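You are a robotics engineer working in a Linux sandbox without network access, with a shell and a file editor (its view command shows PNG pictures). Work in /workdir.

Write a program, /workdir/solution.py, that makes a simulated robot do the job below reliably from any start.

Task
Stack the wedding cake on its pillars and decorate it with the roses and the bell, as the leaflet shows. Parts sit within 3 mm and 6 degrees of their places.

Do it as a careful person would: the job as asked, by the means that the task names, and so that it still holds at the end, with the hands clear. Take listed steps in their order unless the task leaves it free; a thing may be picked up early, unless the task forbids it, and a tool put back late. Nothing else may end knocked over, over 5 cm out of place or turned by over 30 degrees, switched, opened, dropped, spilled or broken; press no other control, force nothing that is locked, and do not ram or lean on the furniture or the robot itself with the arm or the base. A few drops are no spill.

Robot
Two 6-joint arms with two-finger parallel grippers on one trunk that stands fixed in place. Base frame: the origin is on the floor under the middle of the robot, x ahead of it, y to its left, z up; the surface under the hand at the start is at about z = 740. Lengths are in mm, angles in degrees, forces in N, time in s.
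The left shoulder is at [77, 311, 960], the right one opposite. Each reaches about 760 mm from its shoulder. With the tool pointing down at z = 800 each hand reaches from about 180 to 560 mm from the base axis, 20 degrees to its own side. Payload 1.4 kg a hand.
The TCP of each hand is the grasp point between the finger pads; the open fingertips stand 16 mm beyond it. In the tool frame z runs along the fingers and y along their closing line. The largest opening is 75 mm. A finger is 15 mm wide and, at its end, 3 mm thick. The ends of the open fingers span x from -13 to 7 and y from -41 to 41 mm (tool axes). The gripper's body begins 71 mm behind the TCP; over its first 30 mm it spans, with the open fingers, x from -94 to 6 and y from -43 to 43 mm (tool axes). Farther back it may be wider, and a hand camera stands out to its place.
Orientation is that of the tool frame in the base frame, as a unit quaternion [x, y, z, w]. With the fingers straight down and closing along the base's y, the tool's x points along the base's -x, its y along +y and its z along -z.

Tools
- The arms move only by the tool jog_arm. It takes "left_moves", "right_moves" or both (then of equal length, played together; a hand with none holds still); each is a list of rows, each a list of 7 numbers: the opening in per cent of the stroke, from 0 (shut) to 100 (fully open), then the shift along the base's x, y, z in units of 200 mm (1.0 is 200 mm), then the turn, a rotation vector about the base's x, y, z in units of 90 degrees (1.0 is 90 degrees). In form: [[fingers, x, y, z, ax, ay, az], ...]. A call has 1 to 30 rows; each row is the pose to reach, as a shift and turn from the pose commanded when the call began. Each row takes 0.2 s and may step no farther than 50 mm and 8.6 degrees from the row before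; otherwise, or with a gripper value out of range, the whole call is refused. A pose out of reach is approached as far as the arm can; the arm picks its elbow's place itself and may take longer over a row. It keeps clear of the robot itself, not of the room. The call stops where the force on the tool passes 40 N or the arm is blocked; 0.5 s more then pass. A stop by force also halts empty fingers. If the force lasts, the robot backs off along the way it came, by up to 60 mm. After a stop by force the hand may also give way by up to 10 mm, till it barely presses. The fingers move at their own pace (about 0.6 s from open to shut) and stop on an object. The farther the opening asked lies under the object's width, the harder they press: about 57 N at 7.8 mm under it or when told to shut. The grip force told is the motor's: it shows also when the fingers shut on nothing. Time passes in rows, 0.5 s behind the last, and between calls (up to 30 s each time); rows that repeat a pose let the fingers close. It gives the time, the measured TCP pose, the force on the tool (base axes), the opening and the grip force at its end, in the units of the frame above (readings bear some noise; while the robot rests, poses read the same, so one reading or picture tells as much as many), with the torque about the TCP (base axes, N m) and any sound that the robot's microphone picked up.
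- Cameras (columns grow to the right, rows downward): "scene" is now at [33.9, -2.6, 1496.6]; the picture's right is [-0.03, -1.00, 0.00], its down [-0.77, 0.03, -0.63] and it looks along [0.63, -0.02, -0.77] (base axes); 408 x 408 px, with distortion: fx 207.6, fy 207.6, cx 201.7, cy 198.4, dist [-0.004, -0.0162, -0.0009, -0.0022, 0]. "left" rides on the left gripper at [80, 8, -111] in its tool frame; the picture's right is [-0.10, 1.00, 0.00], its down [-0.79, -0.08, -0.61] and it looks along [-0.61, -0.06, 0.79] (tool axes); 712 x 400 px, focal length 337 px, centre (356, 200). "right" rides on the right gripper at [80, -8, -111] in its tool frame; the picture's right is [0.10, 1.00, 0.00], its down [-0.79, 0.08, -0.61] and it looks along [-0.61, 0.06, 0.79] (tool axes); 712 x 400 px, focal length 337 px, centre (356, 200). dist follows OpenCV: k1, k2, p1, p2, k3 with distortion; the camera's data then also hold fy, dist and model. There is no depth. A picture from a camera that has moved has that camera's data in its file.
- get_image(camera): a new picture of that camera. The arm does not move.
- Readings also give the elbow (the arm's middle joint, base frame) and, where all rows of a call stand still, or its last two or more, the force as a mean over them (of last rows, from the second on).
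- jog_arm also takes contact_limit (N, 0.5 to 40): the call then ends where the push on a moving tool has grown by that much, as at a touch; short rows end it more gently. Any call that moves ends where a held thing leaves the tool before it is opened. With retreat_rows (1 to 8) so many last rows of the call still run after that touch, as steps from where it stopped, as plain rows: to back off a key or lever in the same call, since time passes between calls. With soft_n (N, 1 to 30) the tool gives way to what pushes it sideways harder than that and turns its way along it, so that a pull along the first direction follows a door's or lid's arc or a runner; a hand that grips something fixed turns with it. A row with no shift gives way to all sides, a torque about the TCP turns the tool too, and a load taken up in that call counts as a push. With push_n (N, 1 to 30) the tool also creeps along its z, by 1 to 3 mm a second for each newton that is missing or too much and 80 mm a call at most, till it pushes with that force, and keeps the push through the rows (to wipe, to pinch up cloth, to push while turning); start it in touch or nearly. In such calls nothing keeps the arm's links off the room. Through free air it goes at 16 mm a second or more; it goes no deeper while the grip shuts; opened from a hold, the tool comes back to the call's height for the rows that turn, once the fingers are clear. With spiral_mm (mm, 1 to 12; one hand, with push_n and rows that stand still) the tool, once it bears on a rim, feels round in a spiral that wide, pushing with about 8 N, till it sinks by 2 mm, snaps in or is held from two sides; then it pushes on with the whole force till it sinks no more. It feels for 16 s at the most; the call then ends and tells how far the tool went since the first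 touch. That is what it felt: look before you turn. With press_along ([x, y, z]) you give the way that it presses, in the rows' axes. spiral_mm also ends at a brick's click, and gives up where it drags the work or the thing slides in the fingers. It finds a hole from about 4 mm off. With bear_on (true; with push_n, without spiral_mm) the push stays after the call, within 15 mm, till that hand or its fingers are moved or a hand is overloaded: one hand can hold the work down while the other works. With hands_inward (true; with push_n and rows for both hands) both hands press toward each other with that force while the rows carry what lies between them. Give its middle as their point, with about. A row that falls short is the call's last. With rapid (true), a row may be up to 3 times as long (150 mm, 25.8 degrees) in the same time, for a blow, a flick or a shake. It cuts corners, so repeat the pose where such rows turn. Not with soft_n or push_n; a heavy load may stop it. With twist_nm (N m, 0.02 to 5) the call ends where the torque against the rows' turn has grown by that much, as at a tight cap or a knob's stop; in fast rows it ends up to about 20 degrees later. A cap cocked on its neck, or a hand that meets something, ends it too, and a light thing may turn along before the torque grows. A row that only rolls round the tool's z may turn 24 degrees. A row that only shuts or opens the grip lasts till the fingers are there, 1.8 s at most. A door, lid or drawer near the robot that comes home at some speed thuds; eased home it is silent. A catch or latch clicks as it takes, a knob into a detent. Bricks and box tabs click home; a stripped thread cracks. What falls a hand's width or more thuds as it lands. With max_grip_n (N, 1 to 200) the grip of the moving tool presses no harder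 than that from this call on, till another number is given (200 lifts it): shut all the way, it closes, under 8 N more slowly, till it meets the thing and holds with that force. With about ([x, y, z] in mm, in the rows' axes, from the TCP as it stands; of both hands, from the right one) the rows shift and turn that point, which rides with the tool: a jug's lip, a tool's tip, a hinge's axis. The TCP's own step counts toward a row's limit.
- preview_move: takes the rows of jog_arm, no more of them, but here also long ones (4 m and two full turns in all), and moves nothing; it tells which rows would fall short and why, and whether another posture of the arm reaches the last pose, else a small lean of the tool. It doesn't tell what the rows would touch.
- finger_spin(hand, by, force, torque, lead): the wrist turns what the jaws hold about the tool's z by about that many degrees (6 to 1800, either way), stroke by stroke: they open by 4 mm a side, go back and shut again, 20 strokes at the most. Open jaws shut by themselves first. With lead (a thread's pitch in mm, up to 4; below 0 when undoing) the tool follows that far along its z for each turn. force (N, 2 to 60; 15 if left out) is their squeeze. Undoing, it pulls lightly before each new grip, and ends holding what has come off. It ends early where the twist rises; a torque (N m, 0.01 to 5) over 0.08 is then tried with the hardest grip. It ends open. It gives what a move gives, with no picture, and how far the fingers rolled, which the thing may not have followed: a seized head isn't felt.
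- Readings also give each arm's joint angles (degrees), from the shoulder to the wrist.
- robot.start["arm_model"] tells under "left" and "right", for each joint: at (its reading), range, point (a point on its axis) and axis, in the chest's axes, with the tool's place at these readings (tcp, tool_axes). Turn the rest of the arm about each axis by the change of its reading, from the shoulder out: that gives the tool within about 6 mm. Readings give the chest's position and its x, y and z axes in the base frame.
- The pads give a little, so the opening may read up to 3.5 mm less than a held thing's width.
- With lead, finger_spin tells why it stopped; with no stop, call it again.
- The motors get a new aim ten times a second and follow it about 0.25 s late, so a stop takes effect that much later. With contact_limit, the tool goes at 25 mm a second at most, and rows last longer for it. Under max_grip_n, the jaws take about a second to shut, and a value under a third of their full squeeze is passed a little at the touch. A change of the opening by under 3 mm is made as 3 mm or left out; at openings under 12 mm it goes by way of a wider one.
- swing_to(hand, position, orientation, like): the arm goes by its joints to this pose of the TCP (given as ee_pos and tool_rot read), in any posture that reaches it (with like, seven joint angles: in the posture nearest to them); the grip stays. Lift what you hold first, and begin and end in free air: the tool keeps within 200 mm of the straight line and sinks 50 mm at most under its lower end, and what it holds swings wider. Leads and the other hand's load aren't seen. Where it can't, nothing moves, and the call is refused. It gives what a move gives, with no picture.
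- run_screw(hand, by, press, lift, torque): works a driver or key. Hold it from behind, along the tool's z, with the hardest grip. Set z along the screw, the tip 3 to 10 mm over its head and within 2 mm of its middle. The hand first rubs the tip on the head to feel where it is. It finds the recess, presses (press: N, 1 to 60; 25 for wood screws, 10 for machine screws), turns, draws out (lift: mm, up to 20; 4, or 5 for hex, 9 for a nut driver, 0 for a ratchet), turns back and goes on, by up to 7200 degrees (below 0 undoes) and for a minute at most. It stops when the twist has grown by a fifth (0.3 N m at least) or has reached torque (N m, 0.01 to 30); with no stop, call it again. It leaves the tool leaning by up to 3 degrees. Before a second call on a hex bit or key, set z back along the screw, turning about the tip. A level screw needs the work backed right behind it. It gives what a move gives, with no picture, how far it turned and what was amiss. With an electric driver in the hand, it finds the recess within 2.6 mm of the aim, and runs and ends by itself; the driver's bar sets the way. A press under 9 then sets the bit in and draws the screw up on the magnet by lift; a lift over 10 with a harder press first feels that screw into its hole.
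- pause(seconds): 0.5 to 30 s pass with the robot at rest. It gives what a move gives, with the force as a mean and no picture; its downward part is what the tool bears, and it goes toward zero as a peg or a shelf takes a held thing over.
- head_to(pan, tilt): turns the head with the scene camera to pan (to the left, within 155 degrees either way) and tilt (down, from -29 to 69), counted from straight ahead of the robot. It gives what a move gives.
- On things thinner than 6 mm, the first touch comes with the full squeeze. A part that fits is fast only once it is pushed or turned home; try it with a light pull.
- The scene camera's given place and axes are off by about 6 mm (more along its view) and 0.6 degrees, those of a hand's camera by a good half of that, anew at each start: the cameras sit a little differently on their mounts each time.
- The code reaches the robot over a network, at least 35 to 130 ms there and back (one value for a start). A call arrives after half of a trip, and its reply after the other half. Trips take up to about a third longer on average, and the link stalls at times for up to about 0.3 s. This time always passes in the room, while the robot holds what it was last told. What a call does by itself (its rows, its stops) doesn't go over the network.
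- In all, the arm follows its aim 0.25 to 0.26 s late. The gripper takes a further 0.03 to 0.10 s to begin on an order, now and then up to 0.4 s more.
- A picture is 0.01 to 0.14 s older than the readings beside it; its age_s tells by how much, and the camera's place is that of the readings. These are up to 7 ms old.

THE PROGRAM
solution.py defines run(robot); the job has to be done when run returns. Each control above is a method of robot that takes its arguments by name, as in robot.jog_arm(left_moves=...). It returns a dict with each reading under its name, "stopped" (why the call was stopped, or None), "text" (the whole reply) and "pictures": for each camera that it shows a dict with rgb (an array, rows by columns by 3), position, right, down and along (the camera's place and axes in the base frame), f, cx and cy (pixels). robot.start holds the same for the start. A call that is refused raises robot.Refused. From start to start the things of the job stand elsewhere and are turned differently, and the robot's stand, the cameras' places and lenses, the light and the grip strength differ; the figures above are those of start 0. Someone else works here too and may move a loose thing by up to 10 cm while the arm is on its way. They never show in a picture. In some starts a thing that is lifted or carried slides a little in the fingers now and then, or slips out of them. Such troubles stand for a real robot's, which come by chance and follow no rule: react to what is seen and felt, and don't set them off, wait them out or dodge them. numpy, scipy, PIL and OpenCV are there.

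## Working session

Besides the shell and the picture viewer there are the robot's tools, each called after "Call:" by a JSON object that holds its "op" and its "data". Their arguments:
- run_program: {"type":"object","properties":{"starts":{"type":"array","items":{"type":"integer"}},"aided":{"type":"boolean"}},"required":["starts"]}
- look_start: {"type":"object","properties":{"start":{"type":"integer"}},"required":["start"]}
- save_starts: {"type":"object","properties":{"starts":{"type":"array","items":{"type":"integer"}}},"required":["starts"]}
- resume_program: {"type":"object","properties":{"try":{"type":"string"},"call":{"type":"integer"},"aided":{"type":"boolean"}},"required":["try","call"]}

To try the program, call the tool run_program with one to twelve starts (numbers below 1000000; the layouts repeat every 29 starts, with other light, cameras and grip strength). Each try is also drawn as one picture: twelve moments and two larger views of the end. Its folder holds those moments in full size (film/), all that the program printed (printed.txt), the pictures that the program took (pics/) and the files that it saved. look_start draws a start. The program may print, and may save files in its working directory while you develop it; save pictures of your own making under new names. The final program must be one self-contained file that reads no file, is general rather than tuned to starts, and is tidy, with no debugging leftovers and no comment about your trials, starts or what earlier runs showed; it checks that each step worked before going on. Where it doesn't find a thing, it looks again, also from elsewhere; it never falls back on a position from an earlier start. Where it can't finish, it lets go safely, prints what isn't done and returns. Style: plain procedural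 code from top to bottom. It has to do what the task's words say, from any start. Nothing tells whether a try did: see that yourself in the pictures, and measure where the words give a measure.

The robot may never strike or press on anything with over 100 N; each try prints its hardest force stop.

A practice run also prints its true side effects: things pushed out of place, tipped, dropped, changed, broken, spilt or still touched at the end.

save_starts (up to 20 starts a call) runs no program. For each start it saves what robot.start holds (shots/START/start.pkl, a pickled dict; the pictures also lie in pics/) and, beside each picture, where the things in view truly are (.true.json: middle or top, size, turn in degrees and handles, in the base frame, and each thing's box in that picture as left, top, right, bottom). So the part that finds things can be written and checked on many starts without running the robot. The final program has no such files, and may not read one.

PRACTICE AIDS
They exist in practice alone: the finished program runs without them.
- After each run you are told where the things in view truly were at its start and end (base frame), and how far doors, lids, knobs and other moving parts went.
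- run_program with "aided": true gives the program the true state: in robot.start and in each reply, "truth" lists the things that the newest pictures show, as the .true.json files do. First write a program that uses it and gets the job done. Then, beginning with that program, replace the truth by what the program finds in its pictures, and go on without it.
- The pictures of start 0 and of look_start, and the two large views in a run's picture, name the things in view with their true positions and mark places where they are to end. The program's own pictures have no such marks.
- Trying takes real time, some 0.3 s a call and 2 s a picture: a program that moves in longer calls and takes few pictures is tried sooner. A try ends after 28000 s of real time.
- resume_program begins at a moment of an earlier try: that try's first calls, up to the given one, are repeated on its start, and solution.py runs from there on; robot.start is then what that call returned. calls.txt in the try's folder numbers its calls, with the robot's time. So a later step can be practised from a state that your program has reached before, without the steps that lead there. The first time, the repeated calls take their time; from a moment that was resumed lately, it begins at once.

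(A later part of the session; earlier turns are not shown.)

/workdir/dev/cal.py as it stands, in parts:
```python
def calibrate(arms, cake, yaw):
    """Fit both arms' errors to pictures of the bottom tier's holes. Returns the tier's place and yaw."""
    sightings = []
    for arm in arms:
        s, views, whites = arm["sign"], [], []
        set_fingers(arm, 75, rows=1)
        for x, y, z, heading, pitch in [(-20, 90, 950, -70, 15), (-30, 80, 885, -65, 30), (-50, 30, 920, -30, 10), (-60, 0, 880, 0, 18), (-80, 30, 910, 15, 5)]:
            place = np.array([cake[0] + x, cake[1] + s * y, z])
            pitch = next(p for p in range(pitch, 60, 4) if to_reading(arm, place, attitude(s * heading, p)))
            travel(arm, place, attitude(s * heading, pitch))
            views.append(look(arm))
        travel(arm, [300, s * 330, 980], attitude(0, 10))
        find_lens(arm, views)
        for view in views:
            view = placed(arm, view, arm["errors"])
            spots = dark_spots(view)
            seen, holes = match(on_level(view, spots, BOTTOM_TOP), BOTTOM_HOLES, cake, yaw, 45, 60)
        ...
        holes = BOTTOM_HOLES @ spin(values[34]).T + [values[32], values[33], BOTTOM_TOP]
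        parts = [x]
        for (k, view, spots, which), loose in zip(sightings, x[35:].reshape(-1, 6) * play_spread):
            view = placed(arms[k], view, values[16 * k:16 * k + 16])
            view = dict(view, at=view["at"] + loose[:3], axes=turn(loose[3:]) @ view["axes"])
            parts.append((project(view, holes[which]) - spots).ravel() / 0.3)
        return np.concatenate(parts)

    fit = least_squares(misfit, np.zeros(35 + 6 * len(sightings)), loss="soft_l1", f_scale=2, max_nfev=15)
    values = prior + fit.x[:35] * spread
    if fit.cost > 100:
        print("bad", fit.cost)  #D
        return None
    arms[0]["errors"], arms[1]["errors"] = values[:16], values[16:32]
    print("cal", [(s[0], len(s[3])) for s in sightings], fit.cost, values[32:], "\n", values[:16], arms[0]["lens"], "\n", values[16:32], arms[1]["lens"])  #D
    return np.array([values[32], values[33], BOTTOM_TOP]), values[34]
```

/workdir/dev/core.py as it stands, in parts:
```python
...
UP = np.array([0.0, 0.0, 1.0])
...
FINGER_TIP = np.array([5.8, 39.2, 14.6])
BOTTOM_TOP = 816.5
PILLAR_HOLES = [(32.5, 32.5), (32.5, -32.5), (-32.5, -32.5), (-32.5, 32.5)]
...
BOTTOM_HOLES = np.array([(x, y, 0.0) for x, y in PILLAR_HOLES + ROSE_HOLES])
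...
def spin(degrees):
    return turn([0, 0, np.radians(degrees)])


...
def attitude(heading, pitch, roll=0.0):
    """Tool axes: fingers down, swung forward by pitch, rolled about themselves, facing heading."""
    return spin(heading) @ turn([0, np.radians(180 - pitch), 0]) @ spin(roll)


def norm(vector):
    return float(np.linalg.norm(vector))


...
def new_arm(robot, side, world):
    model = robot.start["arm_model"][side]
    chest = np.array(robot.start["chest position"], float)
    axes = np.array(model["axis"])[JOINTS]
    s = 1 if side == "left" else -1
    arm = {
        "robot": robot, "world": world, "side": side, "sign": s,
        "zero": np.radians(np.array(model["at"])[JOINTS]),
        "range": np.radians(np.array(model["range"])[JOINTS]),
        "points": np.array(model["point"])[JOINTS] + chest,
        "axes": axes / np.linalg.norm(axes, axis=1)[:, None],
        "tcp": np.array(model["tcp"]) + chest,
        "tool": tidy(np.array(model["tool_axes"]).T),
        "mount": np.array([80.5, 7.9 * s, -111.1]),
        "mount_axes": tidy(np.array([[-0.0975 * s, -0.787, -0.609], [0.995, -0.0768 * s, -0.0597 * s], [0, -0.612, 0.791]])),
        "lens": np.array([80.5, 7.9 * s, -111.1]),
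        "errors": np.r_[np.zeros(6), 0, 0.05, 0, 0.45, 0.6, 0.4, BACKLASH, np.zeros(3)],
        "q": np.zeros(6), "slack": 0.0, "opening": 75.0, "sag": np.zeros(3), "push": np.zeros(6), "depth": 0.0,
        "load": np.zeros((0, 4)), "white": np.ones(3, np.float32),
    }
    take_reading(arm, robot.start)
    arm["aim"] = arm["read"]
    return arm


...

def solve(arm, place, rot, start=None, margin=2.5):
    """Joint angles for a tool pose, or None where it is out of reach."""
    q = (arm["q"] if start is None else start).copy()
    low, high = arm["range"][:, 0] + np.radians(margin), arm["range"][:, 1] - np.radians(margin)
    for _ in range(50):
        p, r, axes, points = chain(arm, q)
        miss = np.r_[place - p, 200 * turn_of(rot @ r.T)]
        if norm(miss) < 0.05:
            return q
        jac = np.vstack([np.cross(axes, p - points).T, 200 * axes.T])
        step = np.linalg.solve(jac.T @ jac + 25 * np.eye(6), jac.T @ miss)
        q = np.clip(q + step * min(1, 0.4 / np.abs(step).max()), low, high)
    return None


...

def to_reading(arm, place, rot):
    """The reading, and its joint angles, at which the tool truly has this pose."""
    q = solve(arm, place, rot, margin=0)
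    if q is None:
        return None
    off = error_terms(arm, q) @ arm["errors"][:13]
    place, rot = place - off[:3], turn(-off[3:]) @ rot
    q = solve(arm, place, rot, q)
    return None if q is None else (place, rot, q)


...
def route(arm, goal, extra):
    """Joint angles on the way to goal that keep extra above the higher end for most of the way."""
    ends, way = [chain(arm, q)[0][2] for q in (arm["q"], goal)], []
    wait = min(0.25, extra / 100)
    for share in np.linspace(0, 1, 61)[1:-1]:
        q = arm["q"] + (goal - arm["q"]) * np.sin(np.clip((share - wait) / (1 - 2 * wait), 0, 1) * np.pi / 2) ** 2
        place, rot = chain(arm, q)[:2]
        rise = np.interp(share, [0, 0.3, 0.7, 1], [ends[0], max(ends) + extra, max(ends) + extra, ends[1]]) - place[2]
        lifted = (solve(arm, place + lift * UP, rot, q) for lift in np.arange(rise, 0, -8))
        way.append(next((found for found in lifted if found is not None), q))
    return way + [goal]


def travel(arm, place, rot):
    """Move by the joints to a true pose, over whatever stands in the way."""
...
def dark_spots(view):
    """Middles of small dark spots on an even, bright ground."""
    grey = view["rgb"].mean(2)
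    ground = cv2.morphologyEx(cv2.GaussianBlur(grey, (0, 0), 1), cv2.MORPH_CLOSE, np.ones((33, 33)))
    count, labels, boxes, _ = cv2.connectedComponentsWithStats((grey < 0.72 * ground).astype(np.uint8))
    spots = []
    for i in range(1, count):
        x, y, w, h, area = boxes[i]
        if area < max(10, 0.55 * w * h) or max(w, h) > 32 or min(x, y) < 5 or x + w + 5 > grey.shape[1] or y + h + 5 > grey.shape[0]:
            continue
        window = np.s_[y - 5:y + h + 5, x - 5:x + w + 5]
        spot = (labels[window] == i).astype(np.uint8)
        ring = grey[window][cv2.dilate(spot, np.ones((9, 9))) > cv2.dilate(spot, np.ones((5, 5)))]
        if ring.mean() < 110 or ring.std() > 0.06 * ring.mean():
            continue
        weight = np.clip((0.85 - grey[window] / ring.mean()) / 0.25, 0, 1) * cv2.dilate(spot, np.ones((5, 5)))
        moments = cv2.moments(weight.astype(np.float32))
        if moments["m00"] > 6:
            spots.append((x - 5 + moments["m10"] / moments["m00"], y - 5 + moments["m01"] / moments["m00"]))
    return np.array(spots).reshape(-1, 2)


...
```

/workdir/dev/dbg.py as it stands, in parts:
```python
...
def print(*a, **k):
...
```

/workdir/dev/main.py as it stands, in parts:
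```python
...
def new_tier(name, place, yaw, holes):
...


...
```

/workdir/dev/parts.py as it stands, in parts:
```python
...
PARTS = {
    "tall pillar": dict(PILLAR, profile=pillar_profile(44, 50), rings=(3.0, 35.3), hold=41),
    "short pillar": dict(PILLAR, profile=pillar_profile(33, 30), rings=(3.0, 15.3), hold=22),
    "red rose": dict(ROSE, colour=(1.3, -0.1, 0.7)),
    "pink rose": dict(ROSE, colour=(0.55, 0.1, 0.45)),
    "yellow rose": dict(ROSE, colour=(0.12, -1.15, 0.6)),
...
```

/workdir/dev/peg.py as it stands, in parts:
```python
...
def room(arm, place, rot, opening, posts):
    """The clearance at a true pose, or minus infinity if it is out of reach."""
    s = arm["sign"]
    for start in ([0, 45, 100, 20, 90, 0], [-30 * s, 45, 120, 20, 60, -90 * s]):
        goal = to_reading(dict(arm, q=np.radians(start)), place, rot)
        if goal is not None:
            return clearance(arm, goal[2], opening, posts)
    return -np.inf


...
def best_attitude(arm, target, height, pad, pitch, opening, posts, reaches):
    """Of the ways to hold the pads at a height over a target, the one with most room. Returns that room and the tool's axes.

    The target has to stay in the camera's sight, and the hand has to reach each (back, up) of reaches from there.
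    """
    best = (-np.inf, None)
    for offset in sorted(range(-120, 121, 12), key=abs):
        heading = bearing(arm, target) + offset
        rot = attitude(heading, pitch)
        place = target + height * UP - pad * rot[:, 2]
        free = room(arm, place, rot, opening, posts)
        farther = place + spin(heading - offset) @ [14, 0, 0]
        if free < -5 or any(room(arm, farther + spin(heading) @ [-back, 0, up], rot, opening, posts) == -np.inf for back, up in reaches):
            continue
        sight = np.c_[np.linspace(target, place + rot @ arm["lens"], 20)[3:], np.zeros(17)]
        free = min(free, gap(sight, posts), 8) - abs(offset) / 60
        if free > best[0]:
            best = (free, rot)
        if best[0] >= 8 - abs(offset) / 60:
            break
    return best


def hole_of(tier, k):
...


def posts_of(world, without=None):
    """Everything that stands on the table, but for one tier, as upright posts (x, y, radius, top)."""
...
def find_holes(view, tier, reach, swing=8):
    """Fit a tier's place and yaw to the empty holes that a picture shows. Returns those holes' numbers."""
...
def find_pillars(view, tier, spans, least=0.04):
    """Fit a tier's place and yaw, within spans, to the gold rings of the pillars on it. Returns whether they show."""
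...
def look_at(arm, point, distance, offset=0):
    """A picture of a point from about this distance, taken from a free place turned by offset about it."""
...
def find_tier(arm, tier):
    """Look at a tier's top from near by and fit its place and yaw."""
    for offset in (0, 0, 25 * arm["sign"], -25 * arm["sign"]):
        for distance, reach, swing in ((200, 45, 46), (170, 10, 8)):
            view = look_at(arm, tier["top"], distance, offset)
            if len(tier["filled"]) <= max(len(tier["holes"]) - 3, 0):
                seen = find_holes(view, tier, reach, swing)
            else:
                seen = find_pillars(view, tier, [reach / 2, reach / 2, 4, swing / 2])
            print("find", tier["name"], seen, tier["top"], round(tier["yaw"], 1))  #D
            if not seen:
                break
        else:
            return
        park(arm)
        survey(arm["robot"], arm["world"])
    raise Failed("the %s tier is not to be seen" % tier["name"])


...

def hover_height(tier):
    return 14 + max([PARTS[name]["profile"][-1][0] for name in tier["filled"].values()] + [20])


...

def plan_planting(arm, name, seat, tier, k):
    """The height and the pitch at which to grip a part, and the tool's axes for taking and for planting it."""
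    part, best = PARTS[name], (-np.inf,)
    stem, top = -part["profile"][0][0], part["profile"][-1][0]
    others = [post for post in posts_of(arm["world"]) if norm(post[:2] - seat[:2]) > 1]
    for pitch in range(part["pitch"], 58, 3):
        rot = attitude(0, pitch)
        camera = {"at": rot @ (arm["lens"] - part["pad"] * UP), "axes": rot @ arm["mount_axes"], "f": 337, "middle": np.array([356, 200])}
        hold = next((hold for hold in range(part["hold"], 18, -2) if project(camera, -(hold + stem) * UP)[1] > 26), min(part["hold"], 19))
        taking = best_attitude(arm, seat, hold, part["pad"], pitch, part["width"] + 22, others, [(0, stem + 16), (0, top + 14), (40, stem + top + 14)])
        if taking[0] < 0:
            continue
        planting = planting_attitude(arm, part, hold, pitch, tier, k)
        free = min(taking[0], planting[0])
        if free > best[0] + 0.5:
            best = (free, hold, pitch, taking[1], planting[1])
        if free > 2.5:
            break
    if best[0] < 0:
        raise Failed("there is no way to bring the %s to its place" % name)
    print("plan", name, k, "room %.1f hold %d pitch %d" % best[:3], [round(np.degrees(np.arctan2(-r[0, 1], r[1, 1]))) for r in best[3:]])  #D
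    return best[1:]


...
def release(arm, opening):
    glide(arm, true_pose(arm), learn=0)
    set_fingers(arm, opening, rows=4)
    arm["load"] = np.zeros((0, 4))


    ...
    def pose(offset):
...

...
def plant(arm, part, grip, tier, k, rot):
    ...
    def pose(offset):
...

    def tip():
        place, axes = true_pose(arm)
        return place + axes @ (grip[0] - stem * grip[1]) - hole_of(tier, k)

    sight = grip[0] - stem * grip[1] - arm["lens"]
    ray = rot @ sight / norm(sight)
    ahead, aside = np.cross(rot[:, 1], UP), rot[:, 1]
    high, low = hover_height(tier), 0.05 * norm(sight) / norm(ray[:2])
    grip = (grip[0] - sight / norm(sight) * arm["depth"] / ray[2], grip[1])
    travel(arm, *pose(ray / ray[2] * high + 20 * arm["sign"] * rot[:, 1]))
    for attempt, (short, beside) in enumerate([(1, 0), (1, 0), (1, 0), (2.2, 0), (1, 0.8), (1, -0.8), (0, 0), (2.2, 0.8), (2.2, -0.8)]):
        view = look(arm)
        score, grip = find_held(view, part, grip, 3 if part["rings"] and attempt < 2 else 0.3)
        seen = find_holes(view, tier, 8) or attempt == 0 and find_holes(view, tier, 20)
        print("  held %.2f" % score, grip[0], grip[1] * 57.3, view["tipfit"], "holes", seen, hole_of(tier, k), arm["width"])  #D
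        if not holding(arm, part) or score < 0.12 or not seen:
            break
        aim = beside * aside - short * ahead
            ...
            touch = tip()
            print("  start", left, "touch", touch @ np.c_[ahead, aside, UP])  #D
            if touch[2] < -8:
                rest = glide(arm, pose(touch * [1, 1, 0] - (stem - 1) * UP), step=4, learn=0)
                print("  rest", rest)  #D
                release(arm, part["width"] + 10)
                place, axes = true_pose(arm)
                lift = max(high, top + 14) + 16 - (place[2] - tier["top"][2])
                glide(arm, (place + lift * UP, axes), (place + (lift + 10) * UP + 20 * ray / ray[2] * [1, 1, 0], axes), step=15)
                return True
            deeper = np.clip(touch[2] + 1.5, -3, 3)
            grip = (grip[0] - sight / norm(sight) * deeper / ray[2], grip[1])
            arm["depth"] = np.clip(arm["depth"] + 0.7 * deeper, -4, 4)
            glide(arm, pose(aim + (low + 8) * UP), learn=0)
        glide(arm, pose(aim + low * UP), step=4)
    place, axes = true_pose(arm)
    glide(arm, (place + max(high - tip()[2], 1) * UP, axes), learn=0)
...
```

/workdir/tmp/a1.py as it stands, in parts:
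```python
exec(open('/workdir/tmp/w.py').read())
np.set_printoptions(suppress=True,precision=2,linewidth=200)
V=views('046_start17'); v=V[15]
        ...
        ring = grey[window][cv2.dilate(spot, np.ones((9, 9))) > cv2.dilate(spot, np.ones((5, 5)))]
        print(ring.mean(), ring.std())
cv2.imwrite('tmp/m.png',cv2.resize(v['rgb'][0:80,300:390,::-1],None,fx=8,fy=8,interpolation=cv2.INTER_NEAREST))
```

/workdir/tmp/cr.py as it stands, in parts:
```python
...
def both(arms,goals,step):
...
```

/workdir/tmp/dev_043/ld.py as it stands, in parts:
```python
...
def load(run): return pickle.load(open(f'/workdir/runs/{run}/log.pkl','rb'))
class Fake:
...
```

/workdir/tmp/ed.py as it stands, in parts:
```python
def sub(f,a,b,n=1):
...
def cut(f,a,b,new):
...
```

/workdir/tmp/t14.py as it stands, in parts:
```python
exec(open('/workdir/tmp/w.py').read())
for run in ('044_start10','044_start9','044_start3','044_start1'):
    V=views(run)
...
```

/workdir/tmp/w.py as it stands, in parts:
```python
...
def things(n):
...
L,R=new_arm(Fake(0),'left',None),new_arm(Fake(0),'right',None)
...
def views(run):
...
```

```bash
cd /workdir; cat dev/ld.py; cat > tmp/a2.py <<'E'
exec(open('/workdir/tmp/w.py').read())
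np.set_printoptions(suppress=True,precision=2,linewidth=220)
src=open('/workdir/dev/cal.py').read()
src=src.replace("    if fit.cost > 100:","""    print('cost',round(fit.cost),fit.nfev,fit.status,values[32:],'\\n',values[:16],'\\n',values[16:32]); r=fit.fun[len(fit.x):]
    for (k,v,sp,wh),lo in zip(sightings,fit.x[35:].reshape(-1,6)):
        n=2*len(wh); print(k,wh,np.abs(r[:n]).reshape(-1,2).max(1).round(1),lo.round(1)); r=r[n:]
    if fit.cost > 100:""")
exec(src)
def replay(run,first,cake):
    V=views(run)[first:first+10]; it=iter(V)
    global look,travel,set_fingers
    look=lambda arm: next(it); travel=lambda *a:None; set_fingers=lambda *a,**k:None
    A=[new_arm(Fake(0),'right',None),new_arm(Fake(0),'left',None)]
    calibrate(A,np.array(cake),0); print([a['lens'] for a in A])
for f in (0,10,20): replay('046_start11',f,[465.2,-55.6])
for f in (0,10): replay('044_start10',f,[454.15,-38.1])
E
python3 tmp/a2.py
```

```text
import sys,pickle
import numpy as np
np.set_printoptions(suppress=True,linewidth=200,precision=2)
def load(run): return pickle.load(open(f'/workdir/runs/{run}/log.pkl','rb'))
class Fake:
    def __init__(s,n=0): s.start=pickle.load(open(f'/workdir/shots/{n}/start.pkl','rb'))
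cost 101 15 0 [473.31 -61.65  -1.09] 
 [-0.12 -0.29 -0.26 -0.8   2.07 -1.81 -0.    0.07 -0.    0.47  0.49  0.4   0.12  0.04  0.01 -0.07] 
 [ 0.91 -0.94 -0.22 -2.72  0.46  1.38  0.    0.06  0.01  0.57  0.74  0.4   0.11  0.17 -0.01  0.84]
0 [0 1 2 3 4 6 7 8 9] [0.4 0.6 0.7 0.4 0.8 0.3 0.4 0.7 0.3] [-0.3  0.8  0.3  0.4  0.2 -0.3]
0 [2 3 4 6 7 8 9] [0.5 0.2 0.8 0.8 0.6 0.5 0.8] [-0.2  0.1  0.4 -0.3 -0.5  0.6]
0 [0 1 2 3 5 6 7 8 9] [0.2 0.2 0.5 0.1 0.4 0.2 0.4 0.1 0.2] [-0.1  0.3 -0.   0.2  0.2 -0.2]
0 [0 1 2 3 4 5 6 7 8 9] [0.2 0.2 0.4 0.2 0.2 0.4 0.5 0.3 0.2 0.5] [ 0.7 -1.4 -0.6 -0.7  0.1 -0.1]
0 [1 2 3 4 5 6 7 8 9] [0.2 0.3 0.4 0.2 0.1 0.2 0.3 0.1 0.3] [ 0.1  0.3 -0.   0.5 -0.  -0.4]
1 [0 1 2 3 4 5 6 7 8 9] [1.1 0.9 0.9 0.8 0.5 0.4 0.2 0.8 0.8 0.7] [ 0.9  0.4  0.4 -0.2 -0.8  0.7]
1 [0 2 3 4 5 6 7 8] [2.  0.7 1.1 1.3 2.2 1.7 0.7 0.3] [-0.1  2.5  0.2 -0.  -0.1 -1. ]
1 [0 1 2 3 4 6 7 8 9] [1.8 1.3 0.2 0.3 0.6 1.8 1.5 0.9 0.2] [-0.7 -0.5  0.5 -0.4  0.   0.3]
1 [0 1 2 3 4 5 6 7 8 9] [4.2 4.3 0.4 1.8 4.4 3.  5.8 5.1 2.2 1.2] [ 0.4 -0.9 -1.4  0.6  1.  -0.3]
1 [0 2 3 4 5 6 7 8 9] [4.3 0.9 1.5 2.6 0.3 0.7 0.6 0.5 1. ] [-0.5 -1.1  0.3 -0.1 -0.1 -0.2]
bad 101.4608950209368
[array([  82.08,   -7.78, -104.36]), array([  75.14,    7.97, -103.51])]
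cost 131 15 0 [473.53 -59.47  -0.68] 
 [ 0.01  0.   -0.34 -0.89  1.93 -2.07 -0.    0.05 -0.    0.48  0.57  0.4   0.11 -0.06  0.   -0.1 ] 
 [ 0.79 -0.42 -0.23 -2.62  0.55  0.92 -0.    0.03  0.    0.47  0.68  0.4   0.11  0.05  0.24  0.1 ]
0 [0 1 2 3 4 6 7 8 9] [0.6 0.8 1.5 0.4 0.5 0.4 1.1 1.6 1.7] [ 0.1 -0.1 -0.  -0.1 -0.1 -0.1]
0 [2 3 4 6 7 8 9] [1.4 0.6 1.7 1.  0.2 1.5 2.6] [-0.2  0.  -0.  -0.1  0.1  0.2]
0 [0 1 2 3 5 6 7 8 9] [1.7 1.2 0.6 0.8 0.8 0.1 0.8 1.1 1.3] [ 0.1  0.2  0.   0.2 -0.1  0.1]
0 [0 1 2 3 4 5 6 7 8 9] [1.9 1.6 0.6 1.9 2.4 2.6 2.3 1.2 0.1 0.8] [ 0.1 -0.2  0.  -0.2 -0.1 -0.2]
0 [1 2 3 4 5 6 7 8 9] [0.4 0.4 0.7 0.7 1.  1.1 0.9 0.9 0.8] [ 0.   0.1  0.   0.1 -0.   0.1]
1 [0 1 2 3 4 5 6 7 8 9] [2.  2.  1.3 0.8 0.8 0.3 0.6 1.5 1.4 1.7] [ 0.5  0.   0.  -0.  -0.5  0.6]
1 [0 2 3 4 5 6 7 8] [3.6 0.5 1.4 0.9 3.6 3.1 2.1 0.3] [-0.2  0.1 -0.1  0.1  0.1 -0.2]
1 [0 1 2 3 4 6 7 8 9] [1.4 1.1 0.7 1.5 1.1 2.5 2.1 1.5 0.3] [-0.  -0.1  0.1 -0.2 -0.  -0.1]
1 [0 1 2 3 4 5 6 7 8 9] [3.8 2.6 0.8 0.8 2.9 1.5 3.2 3.5 2.2 1.1] [-0.4 -0.  -0.1 -0.   0.2  0. ]
1 [0 2 3 4 5 6 7 8 9] [3.8 0.7 1.5 2.8 0.5 1.3 0.9 0.2 0.4] [ 0.  -0.   0.   0.  -0.1 -0. ]
bad 130.5759966668998
[array([  82.09,   -7.78, -104.37]), array([  76.07,    7.64, -104.82])]
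cost 23 15 0 [473.88 -62.58  -1.11] 
 [-0.26 -0.27 -0.22 -0.86  2.02 -2.02 -0.    0.07 -0.    0.5   0.51  0.4   0.12  0.02 -0.02 -0.01] 
 [ 1.28 -0.76 -0.25 -3.04  1.07  1.18 -0.    0.07  0.01  0.52  0.6   0.4   0.11 -0.17  0.25  0.34]
0 [0 1 2 3 4 6 7 8 9] [0.6 0.6 0.5 0.5 0.5 0.3 0.6 0.5 0.5] [-0.4  0.6  0.2  0.3  0.2 -0.3]
0 [2 3 4 6 7 8 9] [0.8 0.6 0.4 0.6 0.8 0.8 0.9] [-0.2  0.2  0.5 -0.2 -0.3  0.5]
0 [0 1 2 3 5 6 7 8 9] [0.4 0.1 0.2 0.3 0.4 0.3 0.3 0.1 0.2] [ 0.4  0.4  0.3  0.3 -0.3 -0. ]
0 [0 1 2 3 4 5 6 7 8 9] [0.1 0.7 0.3 0.4 0.2 0.2 0.5 0.2 0.2 0.3] [ 0.4 -1.3 -0.8 -0.6  0.4 -0.2]
0 [1 2 3 4 5 6 7 8 9] [0.4 0.3 0.1 0.5 0.2 0.3 0.1 0.6 0.3] [-0.   0.2 -0.2  0.5  0.1 -0.3]
1 [0 1 2 3 4 5 6 7 8 9] [0.4 0.2 0.1 0.2 0.2 0.3 0.4 0.3 0.3 0.3] [ 0.4 -0.3  0.4 -0.5 -0.4  0.6]
1 [2 3 4 5 6 7 8] [0.6 0.7 0.7 0.4 0.3 0.2 0.5] [-0.2  0.7  0.3  0.2 -0.2 -0.6]
1 [0 1 2 3 4 6 7 8 9] [0.1 0.1 0.2 0.3 0.2 0.1 0.3 0.1 0.3] [-0.2 -0.3  0.1 -0.3  0.2  0.2]
1 [0 1 2 3 4 5 6 7 8 9] [0.2 0.4 0.1 0.4 0.3 0.3 0.2 0.  0.3 0.2] [-0.1  0.2 -0.7  0.8  0.4 -0. ]
1 [0 2 3 4 5 6 7 8 9] [0.2 0.3 0.4 0.1 0.3 0.3 0.4 0.1 0.3] [ 0.  -0.5  0.1 -0.2 -0.1  0.1]
cal [(0, 9), (0, 7), (0, 9), (0, 10), (0, 9), (1, 10), (1, 7), (1, 9), (1, 10), (1, 9)] 23.19552571230695 [473.88 -62.58  -1.11] 
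 [-0.26 -0.27 -0.22 -0.86  2.02 -2.02 -0.    0.07 -0.    0.5   0.51  0.4   0.12  0.02 -0.02 -0.01] [  82.07   -7.78 -104.34] 
 [ 1.28 -0.76 -0.25 -3.04  1.07  1.18 -0.    0.07  0.01  0.52  0.6   0.4   0.11 -0.17  0.25  0.34] [  76.56    7.48 -105.58]
[array([  82.07,   -7.78, -104.34]), array([  76.56,    7.48, -105.58])]
cost 309 15 0 [449.44 -28.87   2.05] 
 [-1.13  0.27 -0.03  2.55 -3.68  1.22  0.    0.08 -0.    0.42  0.47  0.4   0.1  -0.38 -0.11  0.15] 
 [ 0.21 -0.63  0.48  3.4   2.51  0.09  0.    0.06 -0.    0.38  0.55  0.4   0.11  0.02  0.31  0.17]
0 [0 1 2 3 4 5 6 7 8 9] [2.5 2.2 2.7 3.5 2.9 3.3 3.3 3.4 4.2 4.1] [-0.5  0.4  0.2  0.7  0.6  0.7]
0 [2 3 6 7 8 9] [7.1 5.6 6.6 8.2 9.9 8.8] [ 0.6  0.   0.2  0.2 -0.4 -0.7]
0 [0 1 2 3 5 6 7 8 9] [2.9 3.7 1.5 2.1 2.  2.8 3.3 1.4 1.4] [-0.2 -0.1 -0.2 -0.1  0.3 -0. ]
0 [2 3 4 5 6 7 8] [4.7 3.5 3.4 4.9 5.  2.9 3.8] [ 0.1 -0.6 -0.1 -0.5  0.1 -0.5]
0 [1 2 3 4 5 6 7 8 9] [3.8 1.5 1.  0.8 1.4 1.6 1.1 1.3 2.9] [ 0.1  0.2 -0.   0.2 -0.1  0.1]
1 [0 1 2 3 4 5 6 7 8 9] [1.6 2.2 1.4 0.7 0.3 0.7 0.8 1.  1.  1.5] [ 0.   0.1 -0.1  0.3 -0.   0.1]
1 [0 3 4 5 6 7] [3.4 0.5 0.5 1.6 2.1 1.2] [ 0.1 -0.3  0.2 -0.4 -0.1 -0. ]
1 [0 1 2 3 4 5 6 7 8] [1.  2.3 0.7 1.2 1.4 1.8 1.5 1.  0.4] [-0.3  0.1 -0.1  0.1  0.3 -0.1]
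1 [0 1 2 3 4 5 6 7 8] [1.2 0.6 1.6 3.2 3.4 5.3 5.4 3.9 2. ] [ 0.2 -0.1  0.2 -0.  -0.3 -0.1]
1 [0 2 3 4 5 6 7 8 9] [2.3 1.2 0.7 0.4 1.3 1.1 0.5 1.1 2.4] [-0.1  0.3 -0.1  0.4  0.1  0.2]
bad 308.9534000982552
[array([  80.34,   -8.82, -117.87]), array([  81.13,    7.82, -111.02])]
cost 138 15 0 [452.08 -28.88   2.4 ] 
 [-0.96  0.14 -0.05  2.35 -3.14  1.2   0.    0.07 -0.    0.42  0.48  0.4   0.1  -0.36 -0.13  0.12] 
 [ 0.07 -0.52  0.41  3.06  2.64  0.35 -0.    0.06 -0.    0.4   0.6   0.4   0.11  0.01  0.27  0.14]
0 [0 1 2 3 5 6 7 8 9] [2.6 2.4 1.9 2.2 1.9 1.4 1.3 2.1 2.7] [-0.4  0.4  0.2  0.6  0.4  0.6]
0 [2 3 6 7 8 9] [4.  3.8 4.3 4.6 4.  4.1] [ 0.6  0.1  0.2  0.2 -0.4 -0.7]
0 [0 1 2 3 5 6 7 8 9] [0.3 0.3 0.6 0.5 0.6 1.1 0.4 0.8 1.4] [-0.3 -0.1 -0.2 -0.2  0.4  0. ]
0 [2 3 4 5 6 7 8] [2.2 0.7 0.9 0.8 1.6 3.3 3.4] [ 0.  -0.5 -0.1 -0.4  0.1 -0.4]
0 [1 2 3 4 5 6 7 8 9] [0.6 1.2 0.2 0.5 0.3 0.9 0.8 1.4 1.5] [ 0.2  0.  -0.   0.1 -0.2 -0. ]
1 [0 1 2 3 4 5 6 8 9] [1.1 1.8 0.7 0.4 0.3 0.3 0.3 1.  1.3] [ 0.   0.1 -0.1  0.3  0.   0.1]
1 [0 3 4 5 6] [2.2 0.4 0.6 1.1 1.4] [ 0.1 -0.3  0.2 -0.3 -0.1  0. ]
1 [0 1 2 3 4 5 6 7 8] [1.5 1.8 0.4 0.7 0.4 1.1 1.4 0.7 0.5] [-0.2  0.1 -0.1  0.2  0.2 -0. ]
1 [0 1 2 3 4 5 6 7 8] [1.3 1.2 1.6 2.1 2.  3.5 4.  3.4 2.3] [-0.  -0.3  0.1 -0.1 -0.1 -0.3]
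1 [0 2 3 4 5 6 7 8 9] [2.2 1.5 1.5 1.2 1.4 1.  0.8 0.8 1.2] [ 0.   0.3  0.   0.4 -0.   0.2]
bad 137.67338973696113
[array([  80.33,   -8.82, -117.85]), array([  81.11,    7.82, -111.  ])]
```

```bash
cd /workdir; cp -r dev tmp/dev_046; cat tmp/ed.py; python3 - <<'E'
exec(open('/workdir/tmp/ed.py').read())
sub('cal.py','''    fit = least_squares(misfit, np.zeros(35 + 6 * len(sightings)), loss="soft_l1", f_scale=2, max_nfev=15)
''','''    rough = least_squares(misfit, np.zeros(35 + 6 * len(sightings)), ftol=1e-3, max_nfev=10)
    fit = least_squares(misfit, rough.x, loss="soft_l1", f_scale=2, ftol=1e-3, max_nfev=15)
''')
E
python3 tmp/a2.py | grep -A2 '^cost'
```

```text
def sub(f,a,b,n=1):
    f='/workdir/dev/'+f; s=open(f).read(); assert s.count(a)>=1,(f,a); assert n!=1 or s.count(a)==1,(f,a,s.count(a)); open(f,'w').write(s.replace(a,b))
def cut(f,a,b,new):
    f='/workdir/dev/'+f; s=open(f).read(); i=s.index(a); j=s.index(b,i+1) if b else len(s); open(f,'w').write(s[:i]+new+s[j:])
cost 32 3 2 [474.93 -64.24  -1.33] 
 [-0.49 -0.28 -0.29 -0.79  2.08 -1.96  0.    0.07 -0.    0.47  0.5   0.4   0.12  0.03  0.01 -0.04] 
 [ 1.31 -0.83 -0.3  -3.07  1.02  1.3  -0.    0.06  0.01  0.57  0.71  0.4   0.11  0.01  0.06  0.59]
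--
cost 23 3 2 [474.46 -62.72  -1.24] 
 [-0.31 -0.26 -0.34 -0.81  2.08 -1.87 -0.    0.07 -0.01  0.49  0.53  0.4   0.12  0.04  0.02 -0.05] 
 [ 1.21 -0.78 -0.21 -3.05  1.02  1.11 -0.    0.07  0.01  0.51  0.66  0.4   0.1  -0.09  0.16  0.43]
--
cost 22 3 2 [473.86 -62.67  -1.1 ] 
 [-0.27 -0.31 -0.19 -0.87  2.03 -2.03 -0.    0.07 -0.    0.49  0.52  0.4   0.12  0.03 -0.02 -0.01] 
 [ 1.28 -0.72 -0.24 -3.05  1.07  1.21 -0.    0.07  0.    0.51  0.6   0.4   0.11 -0.17  0.25  0.36]
--
cost 25 3 2 [453.2  -31.34   2.03] 
 [-1.25  0.31 -0.34  2.76 -2.98  1.43 -0.    0.07 -0.01  0.42  0.46  0.4   0.11 -0.36 -0.01 -0.  ] 
 [ 0.22 -0.33  0.11  2.96  2.72  0.35  0.    0.06 -0.    0.37  0.55  0.4   0.11 -0.05  0.21  0.36]
--
cost 23 3 2 [453.17 -31.69   2.1 ] 
 [-1.28  0.22 -0.28  2.73 -2.99  1.29 -0.    0.07 -0.    0.42  0.46  0.4   0.11 -0.34 -0.01  0.02] 
 [ 0.27 -0.28  0.04  2.92  2.79  0.49  0.    0.06 -0.    0.42  0.63  0.4   0.1  -0.05  0.19  0.36]
```

```bash
cd /workdir; cat tmp/t8.py; python3 - <<'E'
exec(open('/workdir/tmp/w.py').read())
print(np.degrees(L['range']).T, np.degrees(R['range']).T)
import glob
for run in ['046_start11','046_start13','046_start18','046_start9','046_start10','044_start1','044_start3']:
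    P=[l for l in load(run)['log'] if l['kind']=='play']
    for side,A in (('left',L),('right',R)):
        q=np.degrees([l['q'] for l in P if l['side']==side]); print(run,side,(q.min(0)-np.degrees(A['range'][:,0])).round(),(np.degrees(A['range'][:,1])-q.max(0)).round())
for n in range(20):
    T={t['name']:t for t in things(n)}; P=np.array([t['centre'][:2] for t in things(n) if 'pillar' in t['name']])
    print(n,*[(np.round(T[k]['centre'][:2]).astype(int).tolist(),round(T[k]['yaw']+90)) for k in ('bottom tier','middle tier','top tier','bell topper')],P.mean(0).round())
print(things(0)[:3], set(t['name'] for t in things(0)))
E
```

```text
exec(open('/workdir/tmp/w.py').read())
import builtins
out=[]
def print(*a,**k): out.append(a)
for n in map(int,sys.argv[1:]):
    W=world_of(n); t=time.time(); res=[]
    B,M,Tp=[W['tiers'][k] for k in('bottom','middle','top')]
    def do(arm,name,tier,k):
        st=W['stock'][arm['side']]; seat=max([s for o,s in st if o==name],key=lambda s:norm(s-arm['points'][0]))
        try: plan_planting(arm,name,seat,tier,k); res.append(out[-1][3].replace('room ','').replace(' hold ','/').replace(' pitch ','/'))
        except Failed: res.append('FAIL')
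        W['stock'][arm['side']]=[i for i in st if i[1] is not seat]; tier['filled'][k]=name
    for k in sorted(range(4), key=lambda k: -norm(hole_of(B, k) - L["points"][0])): do(L,'tall pillar',B,k)
    for k in range(4,10): do(R,ROSE_ORDER[k-4],B,k)
    M['top'],M['yaw']=B['top']+104*UP,B['yaw']
    for k in sorted(range(4), key=lambda k: -norm(hole_of(M, k) - L["points"][0])): do(L,'short pillar',M,k)
    Tp['top']=M['top']+74*UP
    do(R,'bell',Tp,0)
    builtins.print(n,' '.join(res),round(time.time()-t))
[[-148.  -88.    2.  -88.    2. -118.]
 [ 173.  118.  175.   88.  178.  118.]] [[-148.  -88.    2.  -88.    2. -118.]
 [ 173.  118.  175.   88.  178.  118.]]
046_start11 left [129.  82.  34.  79.  45.   8.] [126.  64.  43.   9.  75.  61.]
046_start11 right [127.  76.  39.  78.  43.  34.] [111.  57.  15.  13.  61.  42.]
046_start13 left [129.  82.  42.  84.  47.  12.] [128.  68.  43.  14.  76.  63.]
046_start13 right [129.  82.  30.  62.  47.  44.] [110.  54.  23.  11.  59.  46.]
046_start18 left [130.  82.  48.  76.  46.  20.] [119.  54.  36.  14.  74.  54.]
046_start18 right [128.  72.  34.  70.  56.  11.] [111.  55.  18.  11.  77.  68.]
046_start9 left [130.  82.  46. 114.  76.  89.] [120.  68.  65.  14.  74.  55.]
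046_start9 right [129.  82.  92.  77.  70.  77.] [128.  79.  53.  12.  65.  65.]
046_start10 left [130.  82.  14.  75.  56.  83.] [127.  49.  54.   8.  75.  62.]
046_start10 right [130.  82.  65.  66.  68.  74.] [90. 73. 51. 14. 35. 18.]
044_start1 left [118.  82.  36.  92.  46.   8.] [125.  58.  40.  13.  75.  60.]
044_start1 right [129.  82.  28.  73.  44.  27.] [108.  53.  20.   8.  75.   6.]
044_start3 left [129.  82.  40. 113.  44.   9.] [122.  63.  40.  14.  74.  57.]
044_start3 right [130.  82.  31.  71.  70.  77.] [99. 55. 59. 14. 45. 30.]
0 ([407, -27], -1) ([357, 212], -3) ([365, -219], -20) ([486, -406], -15) [576. 226.]
1 ([429, -33], -4) ([351, 221], -26) ([338, -293], 18) ([502, -408], 15) [581. 229.]
2 ([386, -53], -6) ([417, 221], 24) ([300, -270], 37) ([466, -411], -1) [606. 197.]
3 ([409, -49], 7) ([334, 208], 7) ([331, -278], 12) ([463, -401], -20) [522. 216.]
4 ([469, -54], -12) ([364, 216], 12) ([339, -287], -1) ([474, -428], 9) [600. 225.]
5 ([386, -51], 11) ([430, 194], 9) ([307, -264], 11) ([484, -436], 0) [620. 165.]
6 ([387, -44], -8) ([428, 225], 25) ([348, -274], 17) ([469, -437], -6) [630. 184.]
7 ([416, -47], 6) ([335, 222], -10) ([339, -253], -27) ([471, -425], 1) [541. 204.]
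8 ([432, -62], -3) ([344, 213], -30) ([322, -265], -23) ([446, -430], -18) [522. 205.]
9 ([393, -56], -10) ([347, 203], 5) ([353, -261], 4) ([501, -448], 4) [530. 224.]
10 ([463, -36], 2) ([338, 216], -13) ([387, -247], -2) ([538, -451], 12) [550. 229.]
11 ([467, -54], 0) ([308, 188], -11) ([296, -276], -1) ([520, -462], 18) [517. 209.]
12 ([430, -57], 6) ([365, 235], 13) ([296, -253], 1) ([495, -422], 13) [568. 218.]
13 ([471, -42], -3) ([331, 224], -4) ([381, -277], 2) ([476, -409], -1) [537. 258.]
14 ([453, -48], -2) ([325, 207], 2) ([311, -254], 14) ([524, -428], -3) [518. 207.]
15 ([431, -65], 5) ([402, 202], 6) ([308, -282], -18) ([452, -419], -8) [574. 212.]
16 ([446, -67], -4) ([320, 223], -12) ([317, -266], -15) ([500, -450], 9) [568. 185.]
17 ([471, -52], -13) ([398, 191], -1) ([313, -268], -3) ([462, -458], -5) [609. 222.]
18 ([394, -63], -1) ([342, 216], 33) ([340, -280], -16) ([503, -454], 18) [634. 186.]
19 ([390, -66], -5) ([392, 200], -5) ([304, -280], 25) ([469, -437], 1) [546. 223.]
[{'name': 'bottom tier', 'centre': [407.0, -27.0, 778.0], 'size': [236.0, 236.0, 77.0], 'yaw': -91.0, 'tilt': 0, 'foot_top_z': [740.0, 817.0], 'box': [175, 214, 234, 275]}, {'name': 'middle tier', 'centre': [357.0, 212.0, 773.0], 'size': [144.0, 144.0, 66.0], 'yaw': -93.0, 'tilt': 0, 'foot_top_z': [740.0, 806.0], 'box': [120, 237, 160, 278]}, {'name': 'top tier', 'centre': [365.0, -219.0, 768.0], 'size': [84.0, 84.0, 56.0], 'yaw': -110.0, 'tilt': 0, 'foot_top_z': [740.0, 796.0], 'box': [244, 241, 267, 264]}] {'short pillar', 'bottom tier', 'rose pick', 'tall pillar', 'middle tier', 'top tier', 'bell topper'}
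```

```bash
cd /workdir; python3 - <<'E'
exec(open('/workdir/tmp/ed.py').read())
# reach margins: planning keeps farther from the joints' limits than moving needs
sub('core.py','def solve(arm, place, rot, start=None, margin=2.5):','def solve(arm, place, rot, start=None, margin=0.5):')
sub('core.py','def to_reading(arm, place, rot):','def to_reading(arm, place, rot, margin=0.5):')
sub('core.py','''    q = solve(arm, place, rot, margin=0)
''','''    q = solve(arm, place, rot, margin=-4)
''')
sub('core.py','''    q = solve(arm, place, rot, q)
    return None if q is None else (place, rot, q)''','''    q = solve(arm, place, rot, q, margin)
    return None if q is None else (place, rot, q)''')
sub('core.py','(solve(arm, place + lift * UP, rot, q) for','(solve(arm, place + lift * UP, rot, q, 2.5) for')
sub('cal.py','if to_reading(arm, place, attitude(s * heading, p)))','if to_reading(arm, place, attitude(s * heading, p), 2.5))')
sub('peg.py','goal = to_reading(dict(arm, q=np.radians(start)), place, rot)','goal = to_reading(dict(arm, q=np.radians(start)), place, rot, 4.5)')
# spots next to a tip
sub('core.py','''        if ring.mean() < 110 or ring.std() > 0.06 * ring.mean():
            continue
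        weight = np.clip((0.85 - grey[window] / ring.mean()) / 0.25, 0, 1)''','''        dim, level, bright = np.percentile(ring, [18, 50, 90])
        if level < 100 or bright - dim > 0.13 * level:
            continue
        weight = np.clip((0.85 - grey[window] / level) / 0.25, 0, 1)''')
# hover
sub('peg.py','has to reach each (back, up) of reaches from there.','has to reach each (ahead, left, up) of reaches from there.')
sub('peg.py','farther + spin(heading) @ [-back, 0, up], rot, opening, posts) == -np.inf for back, up in reaches)','farther + spin(heading) @ reach, rot, opening, posts) == -np.inf for reach in reaches)')
cut('peg.py','def hover_height','def plan_planting','''def tallest(tier):
    return max([PARTS[name]["profile"][-1][0] for name in tier["filled"].values()] + [0])


def hover(arm, tier, pitch):
    """Where a held part's tip waits (ahead, left and up from its hole) so that the camera sees both."""
    high = 14 + max(tallest(tier), 20)
    return np.array([-min(75, high * np.tan(np.radians(pitch + 20))), 20 * arm["sign"], high])


def planting_attitude(arm, part, hold, pitch, tier, k):
    waiting = hover(arm, tier, pitch) - part["profile"][0][0] * UP
    reaches = [waiting, (waiting[2] + 6) * UP]
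    return best_attitude(dict(arm, load=NO_LOAD), hole_of(tier, k), hold, part["pad"], pitch, part["width"] + 10, posts_of(arm["world"]), reaches)


''')
sub('peg.py','[(0, stem + 16), (0, top + 14), (40, stem + top + 14)])','[(0, 0, stem + 16), (0, 0, top + 14), (-40, 0, stem + top + 14)])')
sub('core.py','"load": np.zeros((0, 4))','"load": NO_LOAD')
sub('peg.py','arm["load"] = np.zeros((0, 4))','arm["load"] = NO_LOAD')
sub('core.py','BOTTOM_TOP = 816.5','NO_LOAD = np.zeros((0, 4))\nBOTTOM_TOP = 816.5')
sub('peg.py','''    high, low = hover_height(tier), 0.05 * norm(sight) / norm(ray[:2])
''','''    waiting = np.c_[ahead, aside, UP] @ hover(arm, tier, np.degrees(np.arccos(-rot[2, 2])))
    high, low = waiting[2], 0.052 * norm(sight) / norm(ray[:2])
''')
sub('peg.py','travel(arm, *pose(ray / ray[2] * high + 20 * arm["sign"] * rot[:, 1]))','travel(arm, *pose(waiting))')
sub('peg.py','(place + (lift + 10) * UP + 20 * ray / ray[2] * [1, 1, 0], axes)','(place + (lift + 10) * UP + waiting * [0.4, 0.4, 0], axes)')
# find_tier
sub('peg.py','''            view = look_at(arm, tier["top"], distance, offset)
            if len(tier["filled"]) <= max(len(tier["holes"]) - 3, 0):
                seen = find_holes(view, tier, reach, swing)
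            else:
                seen = find_pillars(view, tier, [reach / 2, reach / 2, 4, swing / 2])
''','''            view = look_at(arm, tier["top"], distance + tallest(tier), offset)
            seen = find_holes(view, tier, reach, swing) or len(tier["filled"]) > 1 and find_pillars(view, tier, [reach / 2, reach / 2, 4, swing / 2])
''')
E
cat > tmp/a3.py <<'E'
exec(open('/workdir/tmp/w.py').read())
V=views('046_start17'); print(dark_spots(V[15]))
V=views('046_start10')
rs=np.random.RandomState(0)
for i in range(44,50):
  for t in range(3):
    B=new_tier('bottom',np.array([452.6,-31.5])+rs.uniform(-12,12,2),2+rs.uniform(-12,12),BOTTOM_HOLES); B['filled']={k:'tall pillar' for k in range(4)}; B['filled'][4]='yellow rose'
    ok=find_pillars(V[i],B,[22,22,4,23]); print(i,ok,B['top'],round(B['yaw'],1))
E
python3 tmp/a3.py | grep -v rings; python3 tmp/a3.py | grep rings | awk '{printf "%s ",$2}'
```

```text
[[479.32 213.27]
 [540.41 250.53]
 [349.88 251.54]
 [503.66 329.08]]
44 True [453.11 -31.55 816.56] 2.2
44 True [453.09 -31.57 816.54] 2.1
44 True [452.97 -31.6  816.56] 2.0
45 True [453.03 -31.54 816.2 ] 2.1
45 True [453.53 -31.8  815.74] 2.0
45 True [453.08 -31.57 816.11] 2.1
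46 True [453.23 -31.7  817.3 ] 2.0
46 True [453.68 -31.83 816.7 ] 2.0
46 True [454.17 -31.84 815.9 ] 2.0
47 True [453.53 -33.38 815.99] 2.3
47 True [453.57 -33.25 816.06] 1.9
47 True [453.41 -33.42 816.04] 2.0
48 True [453.31 -32.22 815.74] 2.2
48 True [452.96 -31.29 816.94] 2.2
48 True [453.22 -31.78 816.29] 2.1
49 True [453.   -31.52 816.82] 2.3
49 True [452.96 -31.43 816.78] 2.3
49 True [453.37 -31.63 816.44] 2.3
0.112 0.114 0.116 0.116 0.110 0.112 0.098 0.096 0.087 0.107 0.110 0.113 0.113 0.107 0.116 0.111 0.110 0.109 
```

```bash
cd /workdir; sed -i 's/print(ring.mean(), ring.std())/print(ring.mean(), np.percentile(ring,[5,10,18,25,30,40,50,75,90]))/' tmp/a1.py; python3 tmp/a1.py 2>/dev/null | tail -2
```

```text
[334  18  18  15 209]
145.12222 [116.38 131.97 134.   135.58 139.27 148.07 150.33 154.33 156.  ]
```

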